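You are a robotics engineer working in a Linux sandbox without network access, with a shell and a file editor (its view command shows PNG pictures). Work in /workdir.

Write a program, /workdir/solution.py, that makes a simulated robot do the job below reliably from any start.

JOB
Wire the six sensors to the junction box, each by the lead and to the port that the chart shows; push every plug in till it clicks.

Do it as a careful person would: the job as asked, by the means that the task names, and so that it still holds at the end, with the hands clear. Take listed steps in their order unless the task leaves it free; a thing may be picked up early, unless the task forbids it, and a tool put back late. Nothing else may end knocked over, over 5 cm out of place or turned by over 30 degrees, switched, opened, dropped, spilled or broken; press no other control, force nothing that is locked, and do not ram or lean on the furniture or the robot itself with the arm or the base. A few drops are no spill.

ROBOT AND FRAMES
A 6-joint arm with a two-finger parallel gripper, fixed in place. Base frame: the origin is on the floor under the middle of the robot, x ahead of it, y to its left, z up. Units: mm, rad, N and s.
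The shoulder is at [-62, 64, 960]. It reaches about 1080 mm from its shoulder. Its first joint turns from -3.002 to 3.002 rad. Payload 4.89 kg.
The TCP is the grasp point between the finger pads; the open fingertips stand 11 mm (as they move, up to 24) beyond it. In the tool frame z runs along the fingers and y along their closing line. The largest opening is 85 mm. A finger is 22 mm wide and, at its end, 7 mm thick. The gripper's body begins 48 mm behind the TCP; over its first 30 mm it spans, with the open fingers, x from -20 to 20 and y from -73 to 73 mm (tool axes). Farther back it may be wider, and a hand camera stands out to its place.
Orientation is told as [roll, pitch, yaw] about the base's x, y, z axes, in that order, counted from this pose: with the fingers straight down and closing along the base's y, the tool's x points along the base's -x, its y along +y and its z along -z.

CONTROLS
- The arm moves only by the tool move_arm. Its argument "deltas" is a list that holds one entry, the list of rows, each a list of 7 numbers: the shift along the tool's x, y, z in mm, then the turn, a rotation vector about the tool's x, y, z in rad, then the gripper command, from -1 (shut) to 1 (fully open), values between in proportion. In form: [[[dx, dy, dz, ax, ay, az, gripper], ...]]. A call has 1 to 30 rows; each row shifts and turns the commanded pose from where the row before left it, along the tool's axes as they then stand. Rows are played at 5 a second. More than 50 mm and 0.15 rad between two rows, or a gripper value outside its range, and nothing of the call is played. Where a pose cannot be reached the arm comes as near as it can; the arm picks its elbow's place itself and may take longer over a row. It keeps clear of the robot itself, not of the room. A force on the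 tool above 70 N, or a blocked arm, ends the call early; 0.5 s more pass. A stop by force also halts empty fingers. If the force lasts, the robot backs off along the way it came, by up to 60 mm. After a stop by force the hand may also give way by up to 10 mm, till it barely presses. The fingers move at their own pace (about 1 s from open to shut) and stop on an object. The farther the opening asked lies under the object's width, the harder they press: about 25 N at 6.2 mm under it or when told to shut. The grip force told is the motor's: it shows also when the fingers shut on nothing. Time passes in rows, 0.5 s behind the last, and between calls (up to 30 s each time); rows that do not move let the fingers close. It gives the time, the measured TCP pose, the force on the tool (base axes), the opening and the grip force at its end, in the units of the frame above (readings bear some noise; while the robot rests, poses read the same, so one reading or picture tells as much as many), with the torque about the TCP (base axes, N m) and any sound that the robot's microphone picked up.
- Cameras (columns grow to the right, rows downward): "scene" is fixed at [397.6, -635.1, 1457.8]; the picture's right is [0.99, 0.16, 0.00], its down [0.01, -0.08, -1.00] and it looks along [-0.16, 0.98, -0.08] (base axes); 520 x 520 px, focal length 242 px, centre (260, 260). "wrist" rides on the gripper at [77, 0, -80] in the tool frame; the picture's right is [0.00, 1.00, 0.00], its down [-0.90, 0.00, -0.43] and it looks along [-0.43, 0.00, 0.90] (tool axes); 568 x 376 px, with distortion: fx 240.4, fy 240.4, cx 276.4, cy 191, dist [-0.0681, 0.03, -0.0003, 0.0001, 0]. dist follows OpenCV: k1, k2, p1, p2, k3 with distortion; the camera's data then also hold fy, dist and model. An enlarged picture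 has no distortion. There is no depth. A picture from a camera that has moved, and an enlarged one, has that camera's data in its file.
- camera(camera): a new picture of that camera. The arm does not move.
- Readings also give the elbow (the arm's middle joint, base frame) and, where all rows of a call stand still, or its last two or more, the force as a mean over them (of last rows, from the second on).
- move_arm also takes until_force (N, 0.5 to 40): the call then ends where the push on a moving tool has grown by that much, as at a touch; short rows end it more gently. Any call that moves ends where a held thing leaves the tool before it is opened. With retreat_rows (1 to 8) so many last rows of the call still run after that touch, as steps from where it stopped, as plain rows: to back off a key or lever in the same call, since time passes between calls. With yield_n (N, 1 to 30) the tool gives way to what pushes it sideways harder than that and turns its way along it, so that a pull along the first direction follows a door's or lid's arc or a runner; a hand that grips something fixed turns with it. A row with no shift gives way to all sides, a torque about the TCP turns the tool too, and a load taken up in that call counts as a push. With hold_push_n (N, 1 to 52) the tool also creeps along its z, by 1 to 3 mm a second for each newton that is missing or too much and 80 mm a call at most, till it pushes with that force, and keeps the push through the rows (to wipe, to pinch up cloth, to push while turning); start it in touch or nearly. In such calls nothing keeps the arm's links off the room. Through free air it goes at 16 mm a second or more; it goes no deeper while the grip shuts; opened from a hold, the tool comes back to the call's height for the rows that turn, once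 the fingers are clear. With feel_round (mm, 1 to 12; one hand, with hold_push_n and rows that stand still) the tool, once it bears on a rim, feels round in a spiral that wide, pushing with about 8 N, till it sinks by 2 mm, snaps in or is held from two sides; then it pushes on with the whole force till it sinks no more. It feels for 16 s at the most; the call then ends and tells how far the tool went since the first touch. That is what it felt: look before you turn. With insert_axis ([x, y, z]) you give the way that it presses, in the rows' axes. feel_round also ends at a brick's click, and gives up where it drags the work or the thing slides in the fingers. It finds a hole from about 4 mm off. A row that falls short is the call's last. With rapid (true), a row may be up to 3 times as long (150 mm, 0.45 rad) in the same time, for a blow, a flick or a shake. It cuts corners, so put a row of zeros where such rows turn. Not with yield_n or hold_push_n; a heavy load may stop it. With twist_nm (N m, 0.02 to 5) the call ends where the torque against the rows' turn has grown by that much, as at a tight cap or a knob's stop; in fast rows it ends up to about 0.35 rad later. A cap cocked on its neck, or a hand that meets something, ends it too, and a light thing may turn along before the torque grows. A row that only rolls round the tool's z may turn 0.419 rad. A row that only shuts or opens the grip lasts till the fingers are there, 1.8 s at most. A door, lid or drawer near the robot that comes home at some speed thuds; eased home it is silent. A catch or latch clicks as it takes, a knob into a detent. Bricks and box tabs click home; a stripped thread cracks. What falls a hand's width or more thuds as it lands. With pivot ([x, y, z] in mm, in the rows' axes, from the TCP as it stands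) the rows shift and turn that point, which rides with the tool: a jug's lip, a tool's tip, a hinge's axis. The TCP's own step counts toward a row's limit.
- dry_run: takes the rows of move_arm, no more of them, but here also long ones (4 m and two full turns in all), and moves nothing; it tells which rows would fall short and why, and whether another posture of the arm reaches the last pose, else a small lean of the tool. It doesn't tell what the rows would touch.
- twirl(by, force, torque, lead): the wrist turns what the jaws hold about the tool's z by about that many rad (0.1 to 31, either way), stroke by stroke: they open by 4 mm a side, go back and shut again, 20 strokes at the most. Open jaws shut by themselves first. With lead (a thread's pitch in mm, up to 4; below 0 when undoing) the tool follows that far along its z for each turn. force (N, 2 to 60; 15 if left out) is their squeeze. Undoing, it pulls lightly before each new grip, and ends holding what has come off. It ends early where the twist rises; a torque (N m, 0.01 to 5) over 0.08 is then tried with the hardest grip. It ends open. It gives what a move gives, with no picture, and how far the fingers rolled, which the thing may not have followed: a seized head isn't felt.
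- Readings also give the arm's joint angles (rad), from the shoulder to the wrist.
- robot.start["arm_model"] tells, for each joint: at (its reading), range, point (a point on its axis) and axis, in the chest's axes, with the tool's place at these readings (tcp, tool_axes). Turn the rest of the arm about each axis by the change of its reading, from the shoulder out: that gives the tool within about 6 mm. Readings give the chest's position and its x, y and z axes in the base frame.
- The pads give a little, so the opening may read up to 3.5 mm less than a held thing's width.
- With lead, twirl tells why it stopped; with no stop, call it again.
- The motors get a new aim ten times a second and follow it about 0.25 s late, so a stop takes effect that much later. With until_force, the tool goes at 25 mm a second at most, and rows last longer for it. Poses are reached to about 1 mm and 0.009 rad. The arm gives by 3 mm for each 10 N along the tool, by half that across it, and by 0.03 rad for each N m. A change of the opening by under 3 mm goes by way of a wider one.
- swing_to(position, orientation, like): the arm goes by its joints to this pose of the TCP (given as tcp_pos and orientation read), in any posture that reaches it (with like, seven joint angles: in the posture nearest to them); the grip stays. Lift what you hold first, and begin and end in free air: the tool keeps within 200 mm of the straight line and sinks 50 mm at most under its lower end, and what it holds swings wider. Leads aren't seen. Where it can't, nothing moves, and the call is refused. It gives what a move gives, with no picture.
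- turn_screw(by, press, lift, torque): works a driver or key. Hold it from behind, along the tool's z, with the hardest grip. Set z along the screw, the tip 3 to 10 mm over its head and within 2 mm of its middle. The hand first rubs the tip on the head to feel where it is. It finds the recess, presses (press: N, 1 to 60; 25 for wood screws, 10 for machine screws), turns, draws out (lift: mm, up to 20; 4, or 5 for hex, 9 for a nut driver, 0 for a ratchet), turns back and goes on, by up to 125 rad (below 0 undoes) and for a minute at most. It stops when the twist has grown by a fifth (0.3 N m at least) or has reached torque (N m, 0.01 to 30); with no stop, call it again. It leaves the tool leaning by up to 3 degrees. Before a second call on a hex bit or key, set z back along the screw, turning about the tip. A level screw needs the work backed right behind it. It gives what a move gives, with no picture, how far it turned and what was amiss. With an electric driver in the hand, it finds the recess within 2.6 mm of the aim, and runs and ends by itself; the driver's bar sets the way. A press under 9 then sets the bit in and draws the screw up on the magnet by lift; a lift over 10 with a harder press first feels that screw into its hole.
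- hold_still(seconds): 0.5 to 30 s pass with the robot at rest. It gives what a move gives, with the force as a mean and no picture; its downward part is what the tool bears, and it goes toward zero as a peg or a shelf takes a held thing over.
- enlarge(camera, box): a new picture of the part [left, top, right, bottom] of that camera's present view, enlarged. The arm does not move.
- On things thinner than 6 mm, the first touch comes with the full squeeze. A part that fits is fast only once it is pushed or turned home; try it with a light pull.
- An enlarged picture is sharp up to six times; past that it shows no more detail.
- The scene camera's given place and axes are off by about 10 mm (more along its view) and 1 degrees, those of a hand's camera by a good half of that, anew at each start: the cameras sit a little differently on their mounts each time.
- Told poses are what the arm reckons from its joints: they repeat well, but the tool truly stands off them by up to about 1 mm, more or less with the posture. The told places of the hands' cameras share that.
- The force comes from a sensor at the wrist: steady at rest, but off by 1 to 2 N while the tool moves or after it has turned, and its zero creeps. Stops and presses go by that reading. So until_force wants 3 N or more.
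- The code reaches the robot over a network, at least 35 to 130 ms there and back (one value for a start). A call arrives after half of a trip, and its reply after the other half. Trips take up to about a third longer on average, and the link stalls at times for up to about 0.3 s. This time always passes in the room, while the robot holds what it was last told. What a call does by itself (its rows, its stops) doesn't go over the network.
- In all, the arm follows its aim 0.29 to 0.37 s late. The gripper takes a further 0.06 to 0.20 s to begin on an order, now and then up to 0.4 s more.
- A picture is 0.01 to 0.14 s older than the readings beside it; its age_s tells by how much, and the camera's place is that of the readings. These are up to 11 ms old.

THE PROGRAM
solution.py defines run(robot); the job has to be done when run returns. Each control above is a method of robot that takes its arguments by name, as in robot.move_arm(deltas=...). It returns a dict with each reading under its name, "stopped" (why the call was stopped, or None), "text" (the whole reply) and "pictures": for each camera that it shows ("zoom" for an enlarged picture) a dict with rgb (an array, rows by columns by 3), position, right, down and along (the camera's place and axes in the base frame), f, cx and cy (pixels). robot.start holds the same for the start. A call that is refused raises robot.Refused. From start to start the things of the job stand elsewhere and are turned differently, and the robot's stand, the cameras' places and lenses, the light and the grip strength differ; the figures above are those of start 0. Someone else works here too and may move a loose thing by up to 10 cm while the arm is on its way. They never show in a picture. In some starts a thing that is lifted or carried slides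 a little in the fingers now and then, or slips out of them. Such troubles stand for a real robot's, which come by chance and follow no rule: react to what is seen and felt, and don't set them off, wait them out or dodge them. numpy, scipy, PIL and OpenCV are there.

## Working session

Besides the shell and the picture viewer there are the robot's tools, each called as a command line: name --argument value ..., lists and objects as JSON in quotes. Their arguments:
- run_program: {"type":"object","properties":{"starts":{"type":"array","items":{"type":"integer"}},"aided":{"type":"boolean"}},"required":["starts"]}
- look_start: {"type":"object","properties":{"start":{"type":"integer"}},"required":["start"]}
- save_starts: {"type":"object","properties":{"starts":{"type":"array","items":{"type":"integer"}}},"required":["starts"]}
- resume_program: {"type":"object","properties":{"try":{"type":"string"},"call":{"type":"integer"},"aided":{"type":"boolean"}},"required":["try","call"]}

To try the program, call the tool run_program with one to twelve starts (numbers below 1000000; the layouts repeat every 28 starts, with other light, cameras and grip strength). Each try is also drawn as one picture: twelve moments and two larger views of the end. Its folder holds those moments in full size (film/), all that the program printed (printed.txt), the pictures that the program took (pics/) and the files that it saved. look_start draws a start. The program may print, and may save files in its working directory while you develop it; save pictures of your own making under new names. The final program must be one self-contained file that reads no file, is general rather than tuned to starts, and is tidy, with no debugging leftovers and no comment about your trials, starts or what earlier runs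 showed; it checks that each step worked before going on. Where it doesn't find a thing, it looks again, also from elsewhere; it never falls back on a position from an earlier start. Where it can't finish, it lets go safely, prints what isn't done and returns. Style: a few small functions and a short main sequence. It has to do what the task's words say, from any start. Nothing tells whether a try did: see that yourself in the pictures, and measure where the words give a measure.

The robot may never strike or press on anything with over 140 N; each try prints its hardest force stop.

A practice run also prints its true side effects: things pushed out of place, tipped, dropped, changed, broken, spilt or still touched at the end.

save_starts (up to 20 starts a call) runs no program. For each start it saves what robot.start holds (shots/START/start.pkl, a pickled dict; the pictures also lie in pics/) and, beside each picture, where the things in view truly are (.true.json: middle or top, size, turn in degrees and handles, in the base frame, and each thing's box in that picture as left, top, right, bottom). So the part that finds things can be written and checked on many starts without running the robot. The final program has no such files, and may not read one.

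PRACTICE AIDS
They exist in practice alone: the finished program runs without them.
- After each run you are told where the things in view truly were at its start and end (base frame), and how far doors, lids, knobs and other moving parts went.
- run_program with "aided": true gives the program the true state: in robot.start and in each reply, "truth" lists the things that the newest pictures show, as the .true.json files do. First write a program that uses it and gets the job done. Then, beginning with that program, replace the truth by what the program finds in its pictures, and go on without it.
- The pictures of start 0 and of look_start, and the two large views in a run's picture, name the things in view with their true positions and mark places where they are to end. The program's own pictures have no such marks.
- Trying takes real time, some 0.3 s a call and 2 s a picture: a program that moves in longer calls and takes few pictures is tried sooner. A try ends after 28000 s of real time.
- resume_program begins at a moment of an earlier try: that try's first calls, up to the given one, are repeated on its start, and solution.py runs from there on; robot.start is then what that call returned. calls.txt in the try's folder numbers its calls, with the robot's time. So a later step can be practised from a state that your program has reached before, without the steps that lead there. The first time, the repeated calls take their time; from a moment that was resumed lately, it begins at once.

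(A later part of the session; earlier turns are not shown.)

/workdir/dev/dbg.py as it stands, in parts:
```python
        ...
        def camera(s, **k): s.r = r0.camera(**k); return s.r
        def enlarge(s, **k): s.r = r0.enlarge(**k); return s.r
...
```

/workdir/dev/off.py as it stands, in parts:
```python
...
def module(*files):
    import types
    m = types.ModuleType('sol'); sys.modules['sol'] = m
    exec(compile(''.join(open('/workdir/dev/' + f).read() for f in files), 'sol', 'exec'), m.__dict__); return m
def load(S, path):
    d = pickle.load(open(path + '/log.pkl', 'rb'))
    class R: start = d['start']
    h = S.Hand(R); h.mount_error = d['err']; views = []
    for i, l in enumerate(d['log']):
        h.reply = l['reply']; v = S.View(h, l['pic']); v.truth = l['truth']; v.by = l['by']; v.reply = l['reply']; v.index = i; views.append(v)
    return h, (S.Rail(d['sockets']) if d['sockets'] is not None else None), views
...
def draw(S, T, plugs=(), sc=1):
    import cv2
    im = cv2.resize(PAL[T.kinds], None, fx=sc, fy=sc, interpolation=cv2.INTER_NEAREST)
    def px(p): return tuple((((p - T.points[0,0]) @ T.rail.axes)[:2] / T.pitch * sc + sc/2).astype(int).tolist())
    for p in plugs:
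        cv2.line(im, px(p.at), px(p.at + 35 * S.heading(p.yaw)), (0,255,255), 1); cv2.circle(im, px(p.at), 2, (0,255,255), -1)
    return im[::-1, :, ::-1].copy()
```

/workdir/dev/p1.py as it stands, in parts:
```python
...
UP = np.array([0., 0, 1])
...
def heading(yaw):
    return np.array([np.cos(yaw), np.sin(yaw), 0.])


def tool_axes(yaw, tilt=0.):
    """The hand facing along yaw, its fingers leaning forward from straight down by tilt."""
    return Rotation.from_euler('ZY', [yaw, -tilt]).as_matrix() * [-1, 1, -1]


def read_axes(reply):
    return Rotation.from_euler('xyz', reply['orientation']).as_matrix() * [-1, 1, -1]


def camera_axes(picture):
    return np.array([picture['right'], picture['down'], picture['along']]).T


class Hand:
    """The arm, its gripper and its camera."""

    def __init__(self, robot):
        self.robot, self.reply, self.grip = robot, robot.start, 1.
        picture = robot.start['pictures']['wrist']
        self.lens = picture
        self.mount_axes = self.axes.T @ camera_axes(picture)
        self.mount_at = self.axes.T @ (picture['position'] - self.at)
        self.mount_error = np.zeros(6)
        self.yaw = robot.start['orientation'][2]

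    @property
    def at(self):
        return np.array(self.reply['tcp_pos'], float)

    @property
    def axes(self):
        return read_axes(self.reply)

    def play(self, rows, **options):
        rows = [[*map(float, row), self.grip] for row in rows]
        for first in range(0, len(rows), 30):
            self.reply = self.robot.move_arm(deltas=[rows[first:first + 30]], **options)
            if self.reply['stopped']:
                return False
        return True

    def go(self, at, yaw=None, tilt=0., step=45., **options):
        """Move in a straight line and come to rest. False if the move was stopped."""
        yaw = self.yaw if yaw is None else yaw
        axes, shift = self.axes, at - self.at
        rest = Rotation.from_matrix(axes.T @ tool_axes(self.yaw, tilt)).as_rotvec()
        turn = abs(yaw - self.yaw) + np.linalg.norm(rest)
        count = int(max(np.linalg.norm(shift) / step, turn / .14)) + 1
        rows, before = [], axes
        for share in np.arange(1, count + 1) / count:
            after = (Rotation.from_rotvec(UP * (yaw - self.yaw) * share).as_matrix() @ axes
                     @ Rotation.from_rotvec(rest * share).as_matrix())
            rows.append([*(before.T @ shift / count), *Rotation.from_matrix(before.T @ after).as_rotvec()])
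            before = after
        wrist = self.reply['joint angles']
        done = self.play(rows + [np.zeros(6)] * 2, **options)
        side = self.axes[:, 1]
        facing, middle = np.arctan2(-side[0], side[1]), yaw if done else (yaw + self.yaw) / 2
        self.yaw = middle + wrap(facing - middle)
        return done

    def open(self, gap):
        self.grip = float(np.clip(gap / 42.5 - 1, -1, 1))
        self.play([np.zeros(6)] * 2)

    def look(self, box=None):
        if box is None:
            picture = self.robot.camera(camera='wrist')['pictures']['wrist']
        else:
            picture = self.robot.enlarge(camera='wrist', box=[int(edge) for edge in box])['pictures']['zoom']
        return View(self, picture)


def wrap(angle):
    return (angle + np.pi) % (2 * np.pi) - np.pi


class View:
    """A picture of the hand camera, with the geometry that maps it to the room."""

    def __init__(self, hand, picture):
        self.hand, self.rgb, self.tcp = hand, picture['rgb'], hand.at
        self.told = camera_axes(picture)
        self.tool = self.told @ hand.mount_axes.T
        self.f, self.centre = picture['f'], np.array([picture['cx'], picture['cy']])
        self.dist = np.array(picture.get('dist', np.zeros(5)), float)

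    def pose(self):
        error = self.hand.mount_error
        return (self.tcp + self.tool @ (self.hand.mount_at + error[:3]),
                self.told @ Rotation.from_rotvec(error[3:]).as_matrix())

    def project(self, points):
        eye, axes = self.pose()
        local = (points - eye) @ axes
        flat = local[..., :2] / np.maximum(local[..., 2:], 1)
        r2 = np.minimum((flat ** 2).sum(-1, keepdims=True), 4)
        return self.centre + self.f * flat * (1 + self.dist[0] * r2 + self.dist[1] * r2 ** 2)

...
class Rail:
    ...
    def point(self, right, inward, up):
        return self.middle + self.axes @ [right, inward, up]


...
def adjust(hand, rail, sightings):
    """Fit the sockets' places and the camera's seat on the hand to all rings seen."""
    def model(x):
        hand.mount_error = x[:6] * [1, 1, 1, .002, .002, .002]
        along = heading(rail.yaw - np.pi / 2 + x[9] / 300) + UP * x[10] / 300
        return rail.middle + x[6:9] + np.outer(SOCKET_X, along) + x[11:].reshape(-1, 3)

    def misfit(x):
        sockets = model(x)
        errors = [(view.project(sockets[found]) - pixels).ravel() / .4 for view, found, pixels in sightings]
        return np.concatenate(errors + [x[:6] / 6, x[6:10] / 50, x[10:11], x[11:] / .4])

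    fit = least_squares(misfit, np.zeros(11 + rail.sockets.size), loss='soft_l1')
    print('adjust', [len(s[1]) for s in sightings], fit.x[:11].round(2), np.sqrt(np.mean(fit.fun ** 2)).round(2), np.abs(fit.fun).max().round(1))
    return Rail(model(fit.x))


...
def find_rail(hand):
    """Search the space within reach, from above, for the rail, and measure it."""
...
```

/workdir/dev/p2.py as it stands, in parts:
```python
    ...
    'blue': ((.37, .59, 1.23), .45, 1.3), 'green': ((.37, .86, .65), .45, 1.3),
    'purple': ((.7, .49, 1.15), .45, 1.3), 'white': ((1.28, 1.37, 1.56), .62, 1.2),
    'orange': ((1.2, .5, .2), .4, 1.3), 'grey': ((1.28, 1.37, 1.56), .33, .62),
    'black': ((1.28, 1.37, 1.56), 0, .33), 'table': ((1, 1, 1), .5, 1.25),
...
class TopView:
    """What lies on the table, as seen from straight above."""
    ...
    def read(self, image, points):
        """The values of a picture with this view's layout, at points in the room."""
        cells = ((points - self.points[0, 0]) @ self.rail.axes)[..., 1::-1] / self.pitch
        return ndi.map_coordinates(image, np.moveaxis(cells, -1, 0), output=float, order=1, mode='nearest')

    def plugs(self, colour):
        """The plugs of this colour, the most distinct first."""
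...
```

View /workdir/pics/m.png

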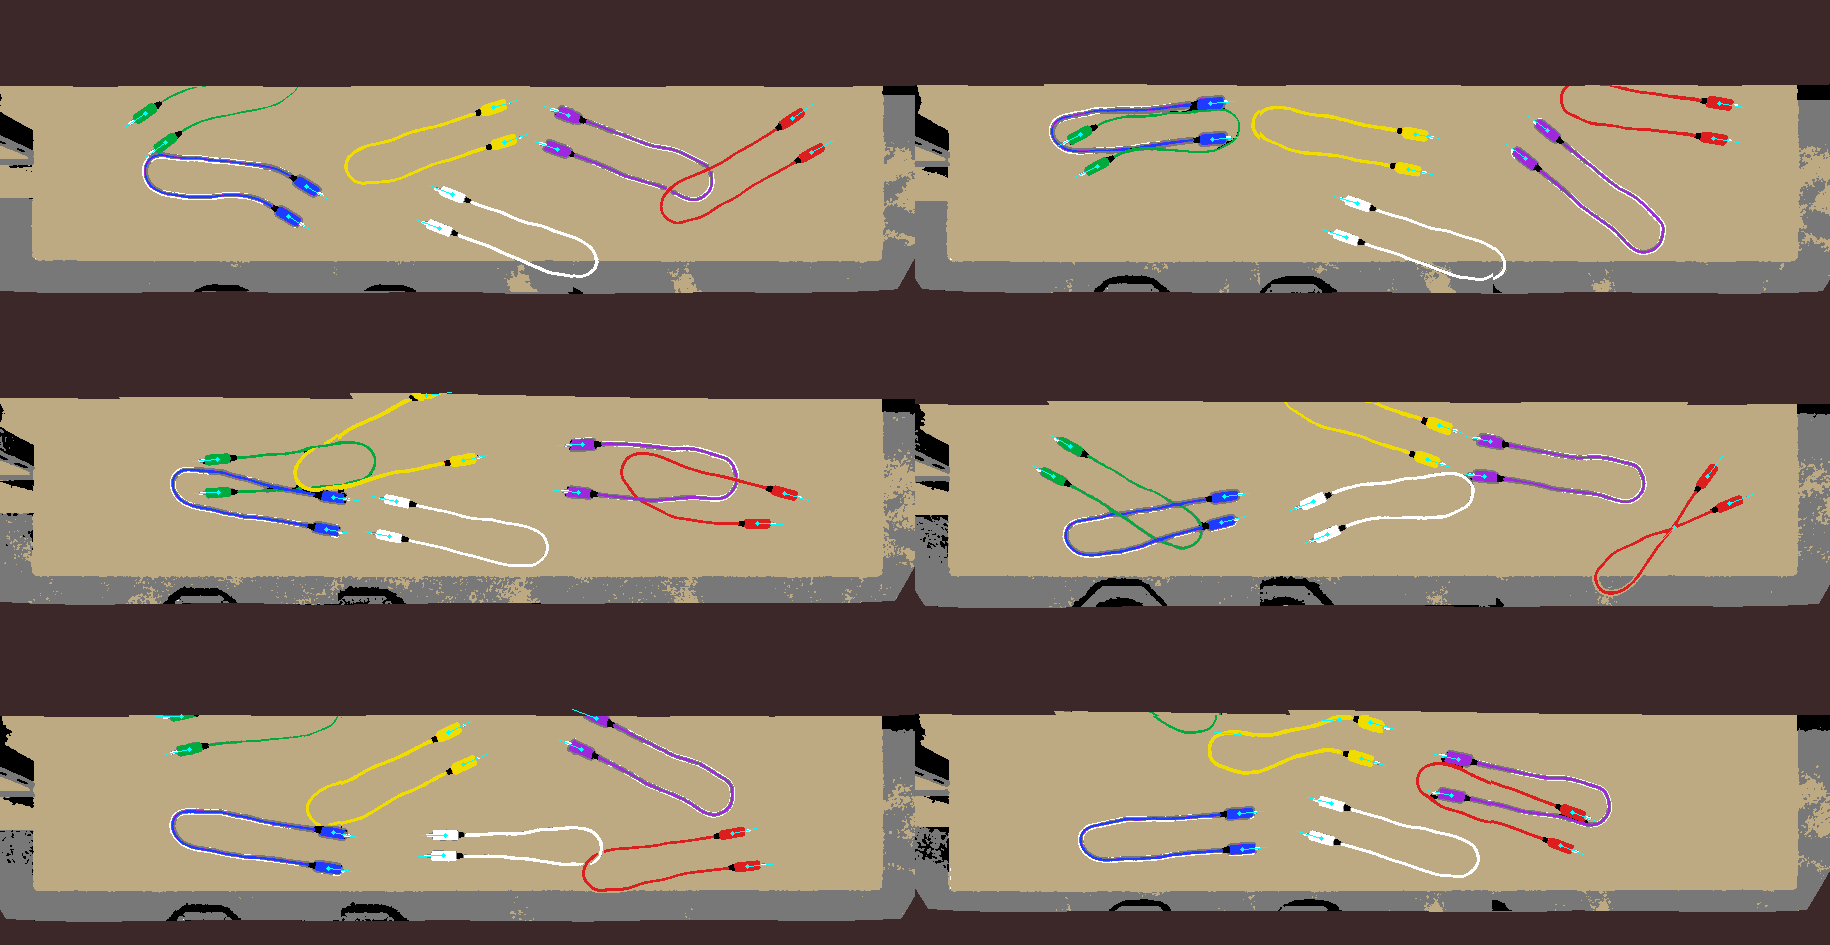

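```bash
cd /workdir/dev
python3 - <<'EOF'
s=open('p1.py').read()
a=s.index("class Hand:"); b=s.index("def wrap(angle)")
s=s[:a]+'''class Hand:
    """The arm, its gripper and its camera."""

    def __init__(self, robot):
        self.robot, self.reply, self.grip = robot, robot.start, 1.
        self.lens = robot.start['pictures']['wrist']
        self.mount_axes = self.axes.T @ camera_axes(self.lens)
        self.mount_at = self.axes.T @ (self.lens['position'] - self.at)
        self.mount_error = np.zeros(6)
        model = robot.start['arm_model']
        joints, tcp, across = np.array(model['point']), np.array(model['tcp']), np.array(model['axis'][1])
        links = np.diff([*joints[2:], tcp], axis=0)
        upper, fore, _, wrist, drop = np.linalg.norm(np.cross(links, across), axis=1)
        self.base = joints[0] + robot.start['chest position']
        self.offset = (tcp - joints[0]) @ across
        self.length, self.wrist = upper + fore, (wrist, drop + abs(links[3, 2]))

    @property
    def at(self):
        return np.array(self.reply['tcp_pos'], float)

    @property
    def axes(self):
        return Rotation.from_euler('xyz', self.reply['orientation']).as_matrix() * [-1, 1, -1]

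    @property
    def yaw(self):
        """The way the hand faces, counted on through the wrist's whole travel."""
        joints, side = self.reply['joint angles'], self.axes[:, 1]
        wound = joints[0] - joints[-1]
        return wound + wrap(np.arctan2(-side[0], side[1]) - wound)

    def spare_reach(self, at):
        """How much farther out than `at` the upright hand could go."""
        x, y, z = np.moveaxis(at - self.base, -1, 0)
        out = np.sqrt(self.length ** 2 - (z + self.wrist[1]) ** 2) + self.wrist[0]
        return np.hypot(out, self.offset) - np.hypot(x, y)

    def within_reach(self, at, margin):
        outward = (at - self.base) * [1, 1, 0]
        return at + outward / np.linalg.norm(outward) * min(0, self.spare_reach(at) - margin)

    def possible_yaw(self, at, yaw):
        """The yaw nearest to the wanted one that the wrist can turn to there."""
        x, y, _ = at - self.base
        arm = np.arctan2(y, x) - np.arcsin(self.offset / np.hypot(x, y))
        return arm + np.clip(wrap(yaw - arm), -2.92, 2.92)

    def play(self, rows, **options):
        rows = [[*map(float, row), self.grip] for row in rows]
        self.heard = ''
        for first in range(0, len(rows), 30):
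            self.reply = self.robot.move_arm(deltas=[rows[first:first + 30]], **options)
            self.heard += str(self.reply.get('heard', ''))
            if self.reply['stopped']:
                return False
        return True

    def go(self, at, yaw=None, tilt=0., step=45., **options):
        """Move in a straight line and come to rest. False if the move was stopped."""
        spin = 0 if yaw is None else self.possible_yaw(at, yaw) - self.yaw
        axes, shift = self.axes, at - self.at
        lean = Rotation.from_matrix(axes.T @ tool_axes(self.yaw, tilt)).as_rotvec()
        count = int(max(np.linalg.norm(shift) / step, (abs(spin) + np.linalg.norm(lean)) / .14)) + 1
        rows, before = [], axes
        for share in np.arange(1, count + 1) / count:
            after = turn(UP * spin * share) @ axes @ turn(lean * share)
            rows.append([*(before.T @ shift / count), *Rotation.from_matrix(before.T @ after).as_rotvec()])
            before = after
        return self.play(rows + [np.zeros(6)] * 2, **options)

    def shift(self, by, step=45., **options):
        """Move by so much, without turning. False if the move was stopped."""
        count = int(np.linalg.norm(by) / step) + 1
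        return self.play([[*(self.axes.T @ by / count), 0, 0, 0]] * count + [np.zeros(6)] * 2, **options)

    def open(self, gap):
        self.grip = float(np.clip(gap / 42.5 - 1, -1, 1))
        self.play([np.zeros(6)] * 2)
        return self.reply['finger_gap']

    def look(self, box=None):
        if box is None:
            picture = self.robot.camera(camera='wrist')['pictures']['wrist']
        else:
            picture = self.robot.enlarge(camera='wrist', box=[int(edge) for edge in box])['pictures']['zoom']
        return View(self, picture)

    def look_at(self, point, size):
        """An enlarged picture, so many of the camera's pixels high, round a point."""
        full = np.array(self.lens['rgb'].shape[1::-1])
        half = full / full[1] * size / 2
        middle = np.clip(View(self, self.lens, self.axes).project(point), half, full - half)
        return self.look([*(middle - half), *(middle + half)])


def turn(vector):
    return Rotation.from_rotvec(vector).as_matrix()


'''+s[b:]
s=s.replace('''def read_axes(reply):
    return Rotation.from_euler('xyz', reply['orientation']).as_matrix() * [-1, 1, -1]


''','')
s=s.replace('''    def __init__(self, hand, picture):
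        self.hand, self.rgb, self.tcp = hand, picture['rgb'], hand.at
        self.told = camera_axes(picture)
        self.tool = self.told @ hand.mount_axes.T
''','''    def __init__(self, hand, picture, tool=None):
        self.hand, self.rgb, self.tcp = hand, picture['rgb'], hand.at
        self.tool = camera_axes(picture) @ hand.mount_axes.T if tool is None else tool
''').replace("self.told @ Rotation.from_rotvec(error[3:]).as_matrix())","self.tool @ self.hand.mount_axes @ turn(error[3:]))")
s=s.replace("    print('adjust'","    if 0: print('adjust'")
open('p1.py','w').write(s)
s=open('p2.py').read()
s=s.replace("'white': ((1.28, 1.37, 1.56), .62, 1.2)","'white': ((1.28, 1.37, 1.56), .7, 1.2)").replace(".33, .62)",".33, .7)")
open('p2.py','w').write(s)
EOF
cat > t2.py <<'EOF'

def survey(hand, rail):
    views = []
    for right in sorted((-280, 240), key=lambda x: np.linalg.norm(rail.point(x, 0, 0) - hand.at)):
        hand.go(hand.within_reach(rail.point(right, -130, 280), 40), rail.yaw)
        views += [hand.look([0, 0, 300, 228]), hand.look([268, 0, 568, 228])]
    return TopView(views, rail, rail.point(0, -120, 0), (640, 220), 1.4)

def run(robot):
    hand = Hand(robot)
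    def say(t):
        r = hand.reply
        print(t, ((hand.at - S) @ rail.axes).round(1), 'F', (np.array(r['wrist_force']) @ rail.axes).round(1), r['finger_gap'], bool(r['stopped']), hand.heard)
    rail = find_rail(hand)
    hand.go(hand.within_reach(rail.point(0, -30, 330), 10), rail.yaw, .65); hand.look([90, 0, 470, 235])
    for x in (-235, 0, 235):
        hand.go(rail.point(x, -120, 80), rail.yaw, .7); hand.look_at(rail.point(x, 0, 15), 170)
    top = survey(hand, rail)
    import random
    for colour, k, off in [('yellow', 3, (0, 0)), ('white', 10, (1.5, 0)), ('purple', 7, (0, 1.5)), ('blue', 2, (0, -2.5)), ('green', 4, (-2.5, 0))]:
        S = rail.sockets[k]
        plug = top.plugs(colour)[0]
        hand.go(plug.at + UP * 110, plug.yaw); hand.open(24)
        hand.go(plug.at + UP * 83, plug.yaw)
        near = TopView([hand.look([120, 20, 440, 228])], rail, plug.at, (70, 70), .5)
        plug = min(near.plugs(colour), key=lambda p: np.linalg.norm(p.at - plug.at))
        hand.go(plug.at + UP * 40, plug.yaw)
        hand.go(plug.at + UP * 18, plug.yaw, step=4, until_force=5)
        depth = hand.at[2] - plug.at[2]
        hand.open(0); hand.look_at(hand.at - 18 * UP, 130)
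        hand.shift(UP * 70)
        hand.go(S + rail.axes @ [0, -150, 50], rail.yaw)
        goal = S + rail.axes @ [off[0], -48, depth + off[1]]
        hand.go(goal, rail.yaw); hand.go(goal, rail.yaw)
        hand.look_at(hand.at - 18 * UP + 15 * heading(rail.yaw), 130)
        hand.shift(heading(rail.yaw) * 17); say(colour)
        hand.shift(heading(rail.yaw) * 22, step=1.5, until_force=20); say(' push')
        if colour == 'yellow':
            for i in range(7):
                hand.shift(-heading(rail.yaw) * 3, step=1); say(' pull')
            hand.shift(heading(rail.yaw) * 22, step=1.5, until_force=20); say(' push')
        hand.open(22); say(' open')
        hand.shift(UP * 60); hand.look_at(S, 130)
EOF
cd ..; cat dev/p1.py dev/p2.py dev/t2.py dev/dbg.py > solution.py
```

```text
(no output)
```

run_program --starts '[0,11,12]' --aided true

```text
start 0: the program ran to its end; ended at 195 s after 128 calls; force stops 0; side effects: none; picture: runs/008_start0/film.png
truly, at the start (base frame, mm): red sensor lead middle [689.0, 557.0, 744.0]; red sensor plug middle [814.0, 598.0, 747.0], turned -60.0 degrees; red sensor plug middle [786.0, 645.0, 747.0], turned -57.0 degrees; yellow sensor lead middle [253.0, 600.0, 743.0]; yellow sensor plug middle [370.0, 661.0, 747.0], turned -74.0 degrees; blue sensor lead middle [-25.0, 565.0, 743.0]; blue sensor plug middle [83.0, 510.0, 747.0], turned 59.0 degrees; blue sensor plug middle [109.0, 552.0, 747.0], turned -122.0 degrees; green sensor lead middle [13.0, 685.0, 743.0]; white sensor lead middle [425.0, 471.0, 742.0]; white sensor plug middle [295.0, 493.0, 747.0], turned 69.0 degrees; white sensor plug middle [313.0, 540.0, 747.0], turned 69.0 degrees; purple sensor lead middle [589.0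, 585.0, 743.0]; purple sensor plug middle [459.0, 604.0, 747.0], turned -110.0 degrees
truly, at the end (base frame, mm): red sensor lead middle [689.0, 556.0, 743.0]; yellow sensor lead middle [205.0, 600.0, 750.0]; yellow sensor plug middle [220.0, 716.0, 785.0], turned -136.0 degrees; yellow sensor plug middle [333.0, 640.0, 747.0], turned 112.0 degrees; blue sensor lead middle [100.0, 522.0, 744.0]; blue sensor plug middle [173.0, 659.0, 747.0], turned 145.0 degrees; green sensor lead middle [163.0, 653.0, 754.0]; green sensor plug middle [285.0, 672.0, 747.0], turned 175.0 degrees; white sensor lead middle [480.0, 595.0, 756.0]; white sensor plug middle [359.0, 619.0, 747.0], turned -85.0 degrees; purple sensor lead middle [459.0, 600.0, 754.0]; purple sensor plug middle [380.0, 716.0, 786.0], turned -94.0 degrees; purple sensor plug middle [439.0, 710.0, 747.0], turned -140.0 degrees; wiring chart middle [399.0, 991.0, 873.0], turned -10.0 degrees
yellow [  0.  -30.9  18.3] F [ 1.6 -3.3 -1.2] 13.2 False 
 push [  0.8 -15.   18.6] F [ 0.4 -1.4  0.4] 13.2 True snap
 pull [  0.8 -15.2  18.5] F [ 0.4  5.7 -0.8] 13.2 False 
 pull [  0.7 -17.7  18.4] F [ 1.1  9.4 -2.5] 13.2 False 
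 pull [  0.7 -21.7  18.4] F [ 1.9  3.2 -1.7] 13.2 False 
 pull [  0.9 -25.6  18.5] F [ 0.1 -0.2 -0.1] 13.2 False pop
 pull [  0.8 -28.6  18.3] F [ 0.4 -0.2  0.6] 13.2 False 
 pull [  1.1 -31.3  17.9] F [ 0.6 -0.6 -0.3] 13.2 False 
 pull [  0.6 -34.3  18.5] F [0.  0.  0.9] 13.2 False 
 push [  0.9 -15.   18.5] F [ -1.4 -11.    3.3] 13.2 False snap
 open [  0.9 -15.   18.5] F [-0.4 -0.1 -1. ] 22.5 False 
white [  2.2 -30.4  18.3] F [-0.6  0.3 -0.3] 14.1 False 
 push [  1.  -14.5  18.5] F [-0.5 -0.8 -0.3] 14.1 True snap
 open [  0.9 -14.6  17.6] F [ 0.5  0.7 -0.2] 22.5 False 
purple [  0.2 -30.9  19.8] F [-1.   0.2 -0.3] 13.2 False 
 push [  0.8 -15.2  18.2] F [-0.  -1.  -0.7] 13.2 True snap
 open [  0.8 -15.2  18.2] F [-0.  -0.5 -0.9] 22.1 False 
blue [  0.2 -30.7  15.3] F [ 0.9 -5.7 -0.7] 13.2 False 
 push [  0.3 -24.4  15. ] F [ 1.6 -1.2 -0.8] 13.2 True 
 open [  0.1 -23.3  15.2] F [ 0.5  0.9 -1. ] 22.1 False 
green [ -2.2 -31.3  17.5] F [-0.1  1.   0.1] 13.2 False 
 push [ -2.  -24.   16.8] F [-0.5 -1.8 -0.5] 13.2 True 
 open [ -2.3 -23.1  16.7] F [ 0.2  0.4 -0.2] 22.1 False

start 11: the program ran to its end; ended at 193 s after 128 calls; force stops 2, the hardest at 70 N; side effects: none; picture: runs/008_start11/film.png
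truly, at the start (base frame, mm): red sensor lead middle [703.0, 459.0, 743.0]; red sensor plug middle [836.0, 421.0, 747.0], turned 85.0 degrees; red sensor plug middle [822.0, 467.0, 747.0], turned 20.0 degrees; yellow sensor lead middle [319.0, 519.0, 743.0]; yellow sensor plug middle [449.0, 541.0, 747.0], turned 111.0 degrees; yellow sensor plug middle [432.0, 588.0, 747.0], turned -69.0 degrees; blue sensor lead middle [51.0, 391.0, 743.0]; blue sensor plug middle [183.0, 385.0, 747.0], turned 99.0 degrees; blue sensor plug middle [175.0, 434.0, 747.0], turned 100.0 degrees; green sensor lead middle [177.0, 565.0, 743.0]; green sensor plug middle [46.0, 555.0, 747.0], turned -97.0 degrees; green sensor plug middle [51.0, 605.0, 747.0], turned -97.0 degrees; white sensor lead middle [445.0, 506.0, 745.0]; white sensor plug middle [318.0, 514.0, 747.0], turned -97.0 degrees; white sensor plug middle [325.0, 566.0, 747.0], turned -97.0 degrees; purple sensor lead middle [690.0, 522.0, 744.0]
truly, at the end (base frame, mm): red sensor lead middle [686.0, 451.0, 744.0]; red sensor plug middle [832.0, 421.0, 747.0], turned -91.0 degrees; red sensor plug middle [794.0, 496.0, 747.0], turned -91.0 degrees; yellow sensor lead middle [323.0, 515.0, 743.0]; yellow sensor plug middle [451.0, 540.0, 747.0], turned -62.0 degrees; yellow sensor plug middle [433.0, 588.0, 747.0], turned 113.0 degrees; blue sensor lead middle [205.0, 444.0, 744.0]; blue sensor plug middle [196.0, 604.0, 751.0], turned 26.0 degrees; blue sensor plug middle [174.0, 515.0, 747.0], turned 153.0 degrees; green sensor lead middle [177.0, 567.0, 743.0]; green sensor plug middle [46.0, 555.0, 747.0], turned -97.0 degrees; green sensor plug middle [51.0, 604.0, 747.0], turned 84.0 degrees; white sensor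 lead middle [522.0, 475.0, 759.0]; white sensor plug middle [351.0, 508.0, 747.0], turned 83.0 degrees; purple sensor lead middle [532.0, 491.0, 755.0]; purple sensor plug middle [461.0, 477.0, 747.0], turned 44.0 degrees
yellow [  0.6 -31.1  54.3] F [-2.3 -0.1  2.3] 0.0 False 
 push [  0.4 -10.7  54.4] F [ -0.1 -10.5   2. ] 0.0 False 
 pull [  0.4 -10.9  54.3] F [ 0.3 -0.4  0.3] 0.0 False 
 pull [  0.4 -14.1  54.3] F [0.  0.4 0.4] 0.0 False 
 pull [  0.5 -17.1  54.2] F [0.1 0.5 0.5] 0.0 False 
 pull [  0.7 -20.2  54.4] F [0.5 0.5 0.2] 0.0 False 
 pull [  0.8 -23.2  54.1] F [ 0.5 -0.1  0.4] 0.0 False 
 pull [  0.9 -26.3  54.1] F [-0.2 -0.1  0.3] 0.0 False 
 pull [  0.9 -28.6  54. ] F [-0.4  0.4  0.4] 0.0 False 
 push [  0.9 -10.5  54. ] F [ -0.4 -14.    1.5] 0.0 False 
 open [  1.  -10.5  54.2] F [ 0.2  0.1 -0.1] 22.0 False 
white [  1.5 -31.1  21. ] F [ 0.8 -0.4 -1.8] 13.2 False 
 push [  0.9 -14.6  21.8] F [-0.5 -1.1 -0.2] 13.2 True snap
 open [  0.9 -14.6  21.8] F [-0.3  0.   0.2] 22.4 False 
purple [  0.6 -31.4  19.1] F [ 1.3 -0.3 -2.1] 13.2 False 
 push [  0.5 -14.5  18.9] F [ 0.5 -0.9  0.5] 13.2 True snap
 open [  0.5 -14.5  18.9] F [0.3 0.7 0.5] 22.0 False 
blue [ -0.1 -30.4  15.2] F [-2.  -0.6  2.8] 13.2 False 
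 push [ -0.3 -24.7  14.9] F [-0.3 -2.5 -0.9] 13.2 True 
 open [ -0.3 -23.5  15.1] F [-0.7 -0.2 -0.2] 22.0 False 
green [ -2.  -30.7  48.2] F [ 1.1 -0.  -1.3] 0.0 False 
 push [ -2.  -11.   48.5] F [-0.4 -6.5  0.3] 0.0 False 
 open [ -1.9 -11.   48.6] F [ 0.4  0.1 -0.4] 22.0 False

start 12: the program ran to its end; ended at 198 s after 128 calls; force stops 0; side effects: none; picture: runs/008_start12/film.png
truly, at the start (base frame, mm): red sensor lead middle [635.0, 473.0, 744.0]; red sensor plug middle [763.0, 497.0, 747.0], turned -74.0 degrees; red sensor plug middle [753.0, 530.0, 747.0], turned 109.0 degrees; yellow sensor lead middle [273.0, 592.0, 743.0]; yellow sensor plug middle [405.0, 584.0, 747.0], turned -83.0 degrees; yellow sensor plug middle [398.0, 634.0, 747.0], turned -83.0 degrees; blue sensor lead middle [30.0, 468.0, 741.0]; blue sensor plug middle [155.0, 513.0, 747.0], turned -59.0 degrees; blue sensor plug middle [128.0, 555.0, 747.0], turned -59.0 degrees; green sensor lead middle [108.0, 702.0, 743.0]; green sensor plug middle [-16.0, 667.0, 747.0], turned -80.0 degrees; green sensor plug middle [-24.0, 716.0, 747.0], turned -80.0 degrees; white sensor lead middle [532.0, 481.0, 744.0]; white sensor plug middle [405.0, 481.0, 747.0], turned 76.0 degrees; white sensor plug middle [407.0, 531.0, 747.0], turned 77.0 degrees; purple sensor lead middle [738.0, 581.0, 743.0]
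truly, at the end (base frame, mm): red sensor lead middle [548.0, 552.0, 748.0]; yellow sensor lead middle [254.0, 591.0, 749.0]; yellow sensor plug middle [270.0, 715.0, 785.0], turned 61.0 degrees; yellow sensor plug middle [372.0, 627.0, 747.0], turned 99.0 degrees; blue sensor lead middle [219.0, 541.0, 745.0]; blue sensor plug middle [219.0, 688.0, 747.0], turned -159.0 degrees; blue sensor plug middle [86.0, 607.0, 747.0], turned -136.0 degrees; green sensor lead middle [230.0, 632.0, 755.0]; green sensor plug middle [310.0, 716.0, 785.0], turned 169.0 degrees; green sensor plug middle [76.0, 635.0, 747.0], turned 62.0 degrees; white sensor lead middle [495.0, 650.0, 765.0]; white sensor plug middle [397.0, 584.0, 747.0], turned 85.0 degrees; purple sensor lead middle [502.0, 586.0, 756.0]; purple sensor plug middle [430.0, 716.0, 785.0], turned -159.0 degrees; wiring chart middle [273.0, 1007.0, 873.0], turned -4.0 degrees
yellow [ -0.2 -31.   18.6] F [-2.   0.4  3.5] 13.2 False 
 push [ -0.2 -14.1  17.7] F [-0.5 -1.4 -1.7] 13.2 True snap
 pull [ -0.2 -14.5  17.6] F [ 1.2  9.3 -2.6] 13.2 False 
 pull [ -0.2 -17.3  17.7] F [ 1.5 10.  -2.3] 13.2 False 
 pull [ -0.3 -22.9  17.8] F [-1.5  0.8  0.8] 13.2 False pop
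 pull [ -0.4 -26.1  17.6] F [0.1 0.9 0. ] 13.2 False 
 pull [ -0.6 -28.3  17.4] F [ 0.9  0.5 -0.3] 13.2 False 
 pull [  0.1 -32.2  17.9] F [ 0.1  0.5 -0.1] 13.2 False 
 pull [ -0.  -34.4  17.3] F [0.2 1.  0.1] 13.2 False 
 push [ -0.2 -14.8  17.9] F [-1.3 -9.6  1.4] 13.2 False snap
 open [ -0.2 -14.8  17.9] F [-0.3 -0.3 -0.5] 22.0 False 
white [  1.3 -31.6  18.6] F [ 0.9 -1.3 -2.3] 13.6 False 
 push [  0.2 -14.2  18.5] F [ 0.  -0.6  0.1] 13.6 True snap
 open [  0.3 -14.   17.6] F [ 0.5 -0.1  0.3] 22.0 False 
purple [ -0.2 -31.4  19.2] F [ 1.1 -0.3 -2.3] 13.2 False 
 push [ -0.2 -14.7  18.6] F [ -4.6 -18.3   1.3] 13.2 False snap
 open [ -0.1 -14.8  18.6] F [-0.6  0.1  0. ] 22.0 False 
blue [ -0.  -30.9  15.1] F [-1.  -0.3  2.8] 14.1 False 
 push [ -0.2 -25.2  14.9] F [-0.4 -1.4 -0.2] 14.1 True 
 open [ -0.2 -24.3  15.8] F [-0.2  0.3  0.1] 22.0 False 
green [ -1.9 -30.9  17.8] F [ 1.2 -0.3 -1.9] 13.2 False 
 push [ -0.6 -14.3  17.7] F [-0.1 -0.8  0.1] 13.2 True snap
 open [ -0.6 -14.3  17.7] F [ 0.4 -0.4 -0.1] 22.0 False
```

```bash
cd /workdir
python3 - <<'EOF'
import sys; sys.path.insert(0,'dev')
from off import *
import cv2
S = module('p1.py','p2.py'); rows=[]
for i in (0,12):
    h, rail, V = load(S, f'/workdir/runs/008_start{i}')
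    W=V[-20:]
    for k in (1,2):
        rows.append(np.hstack([W[4*j+k].rgb[::-1,::-1][:,110:460] for j in range(5)]))
cv2.imwrite('pics/m.png',np.vstack(rows)[...,::-1])
EOF
```

```text
(no output)
```

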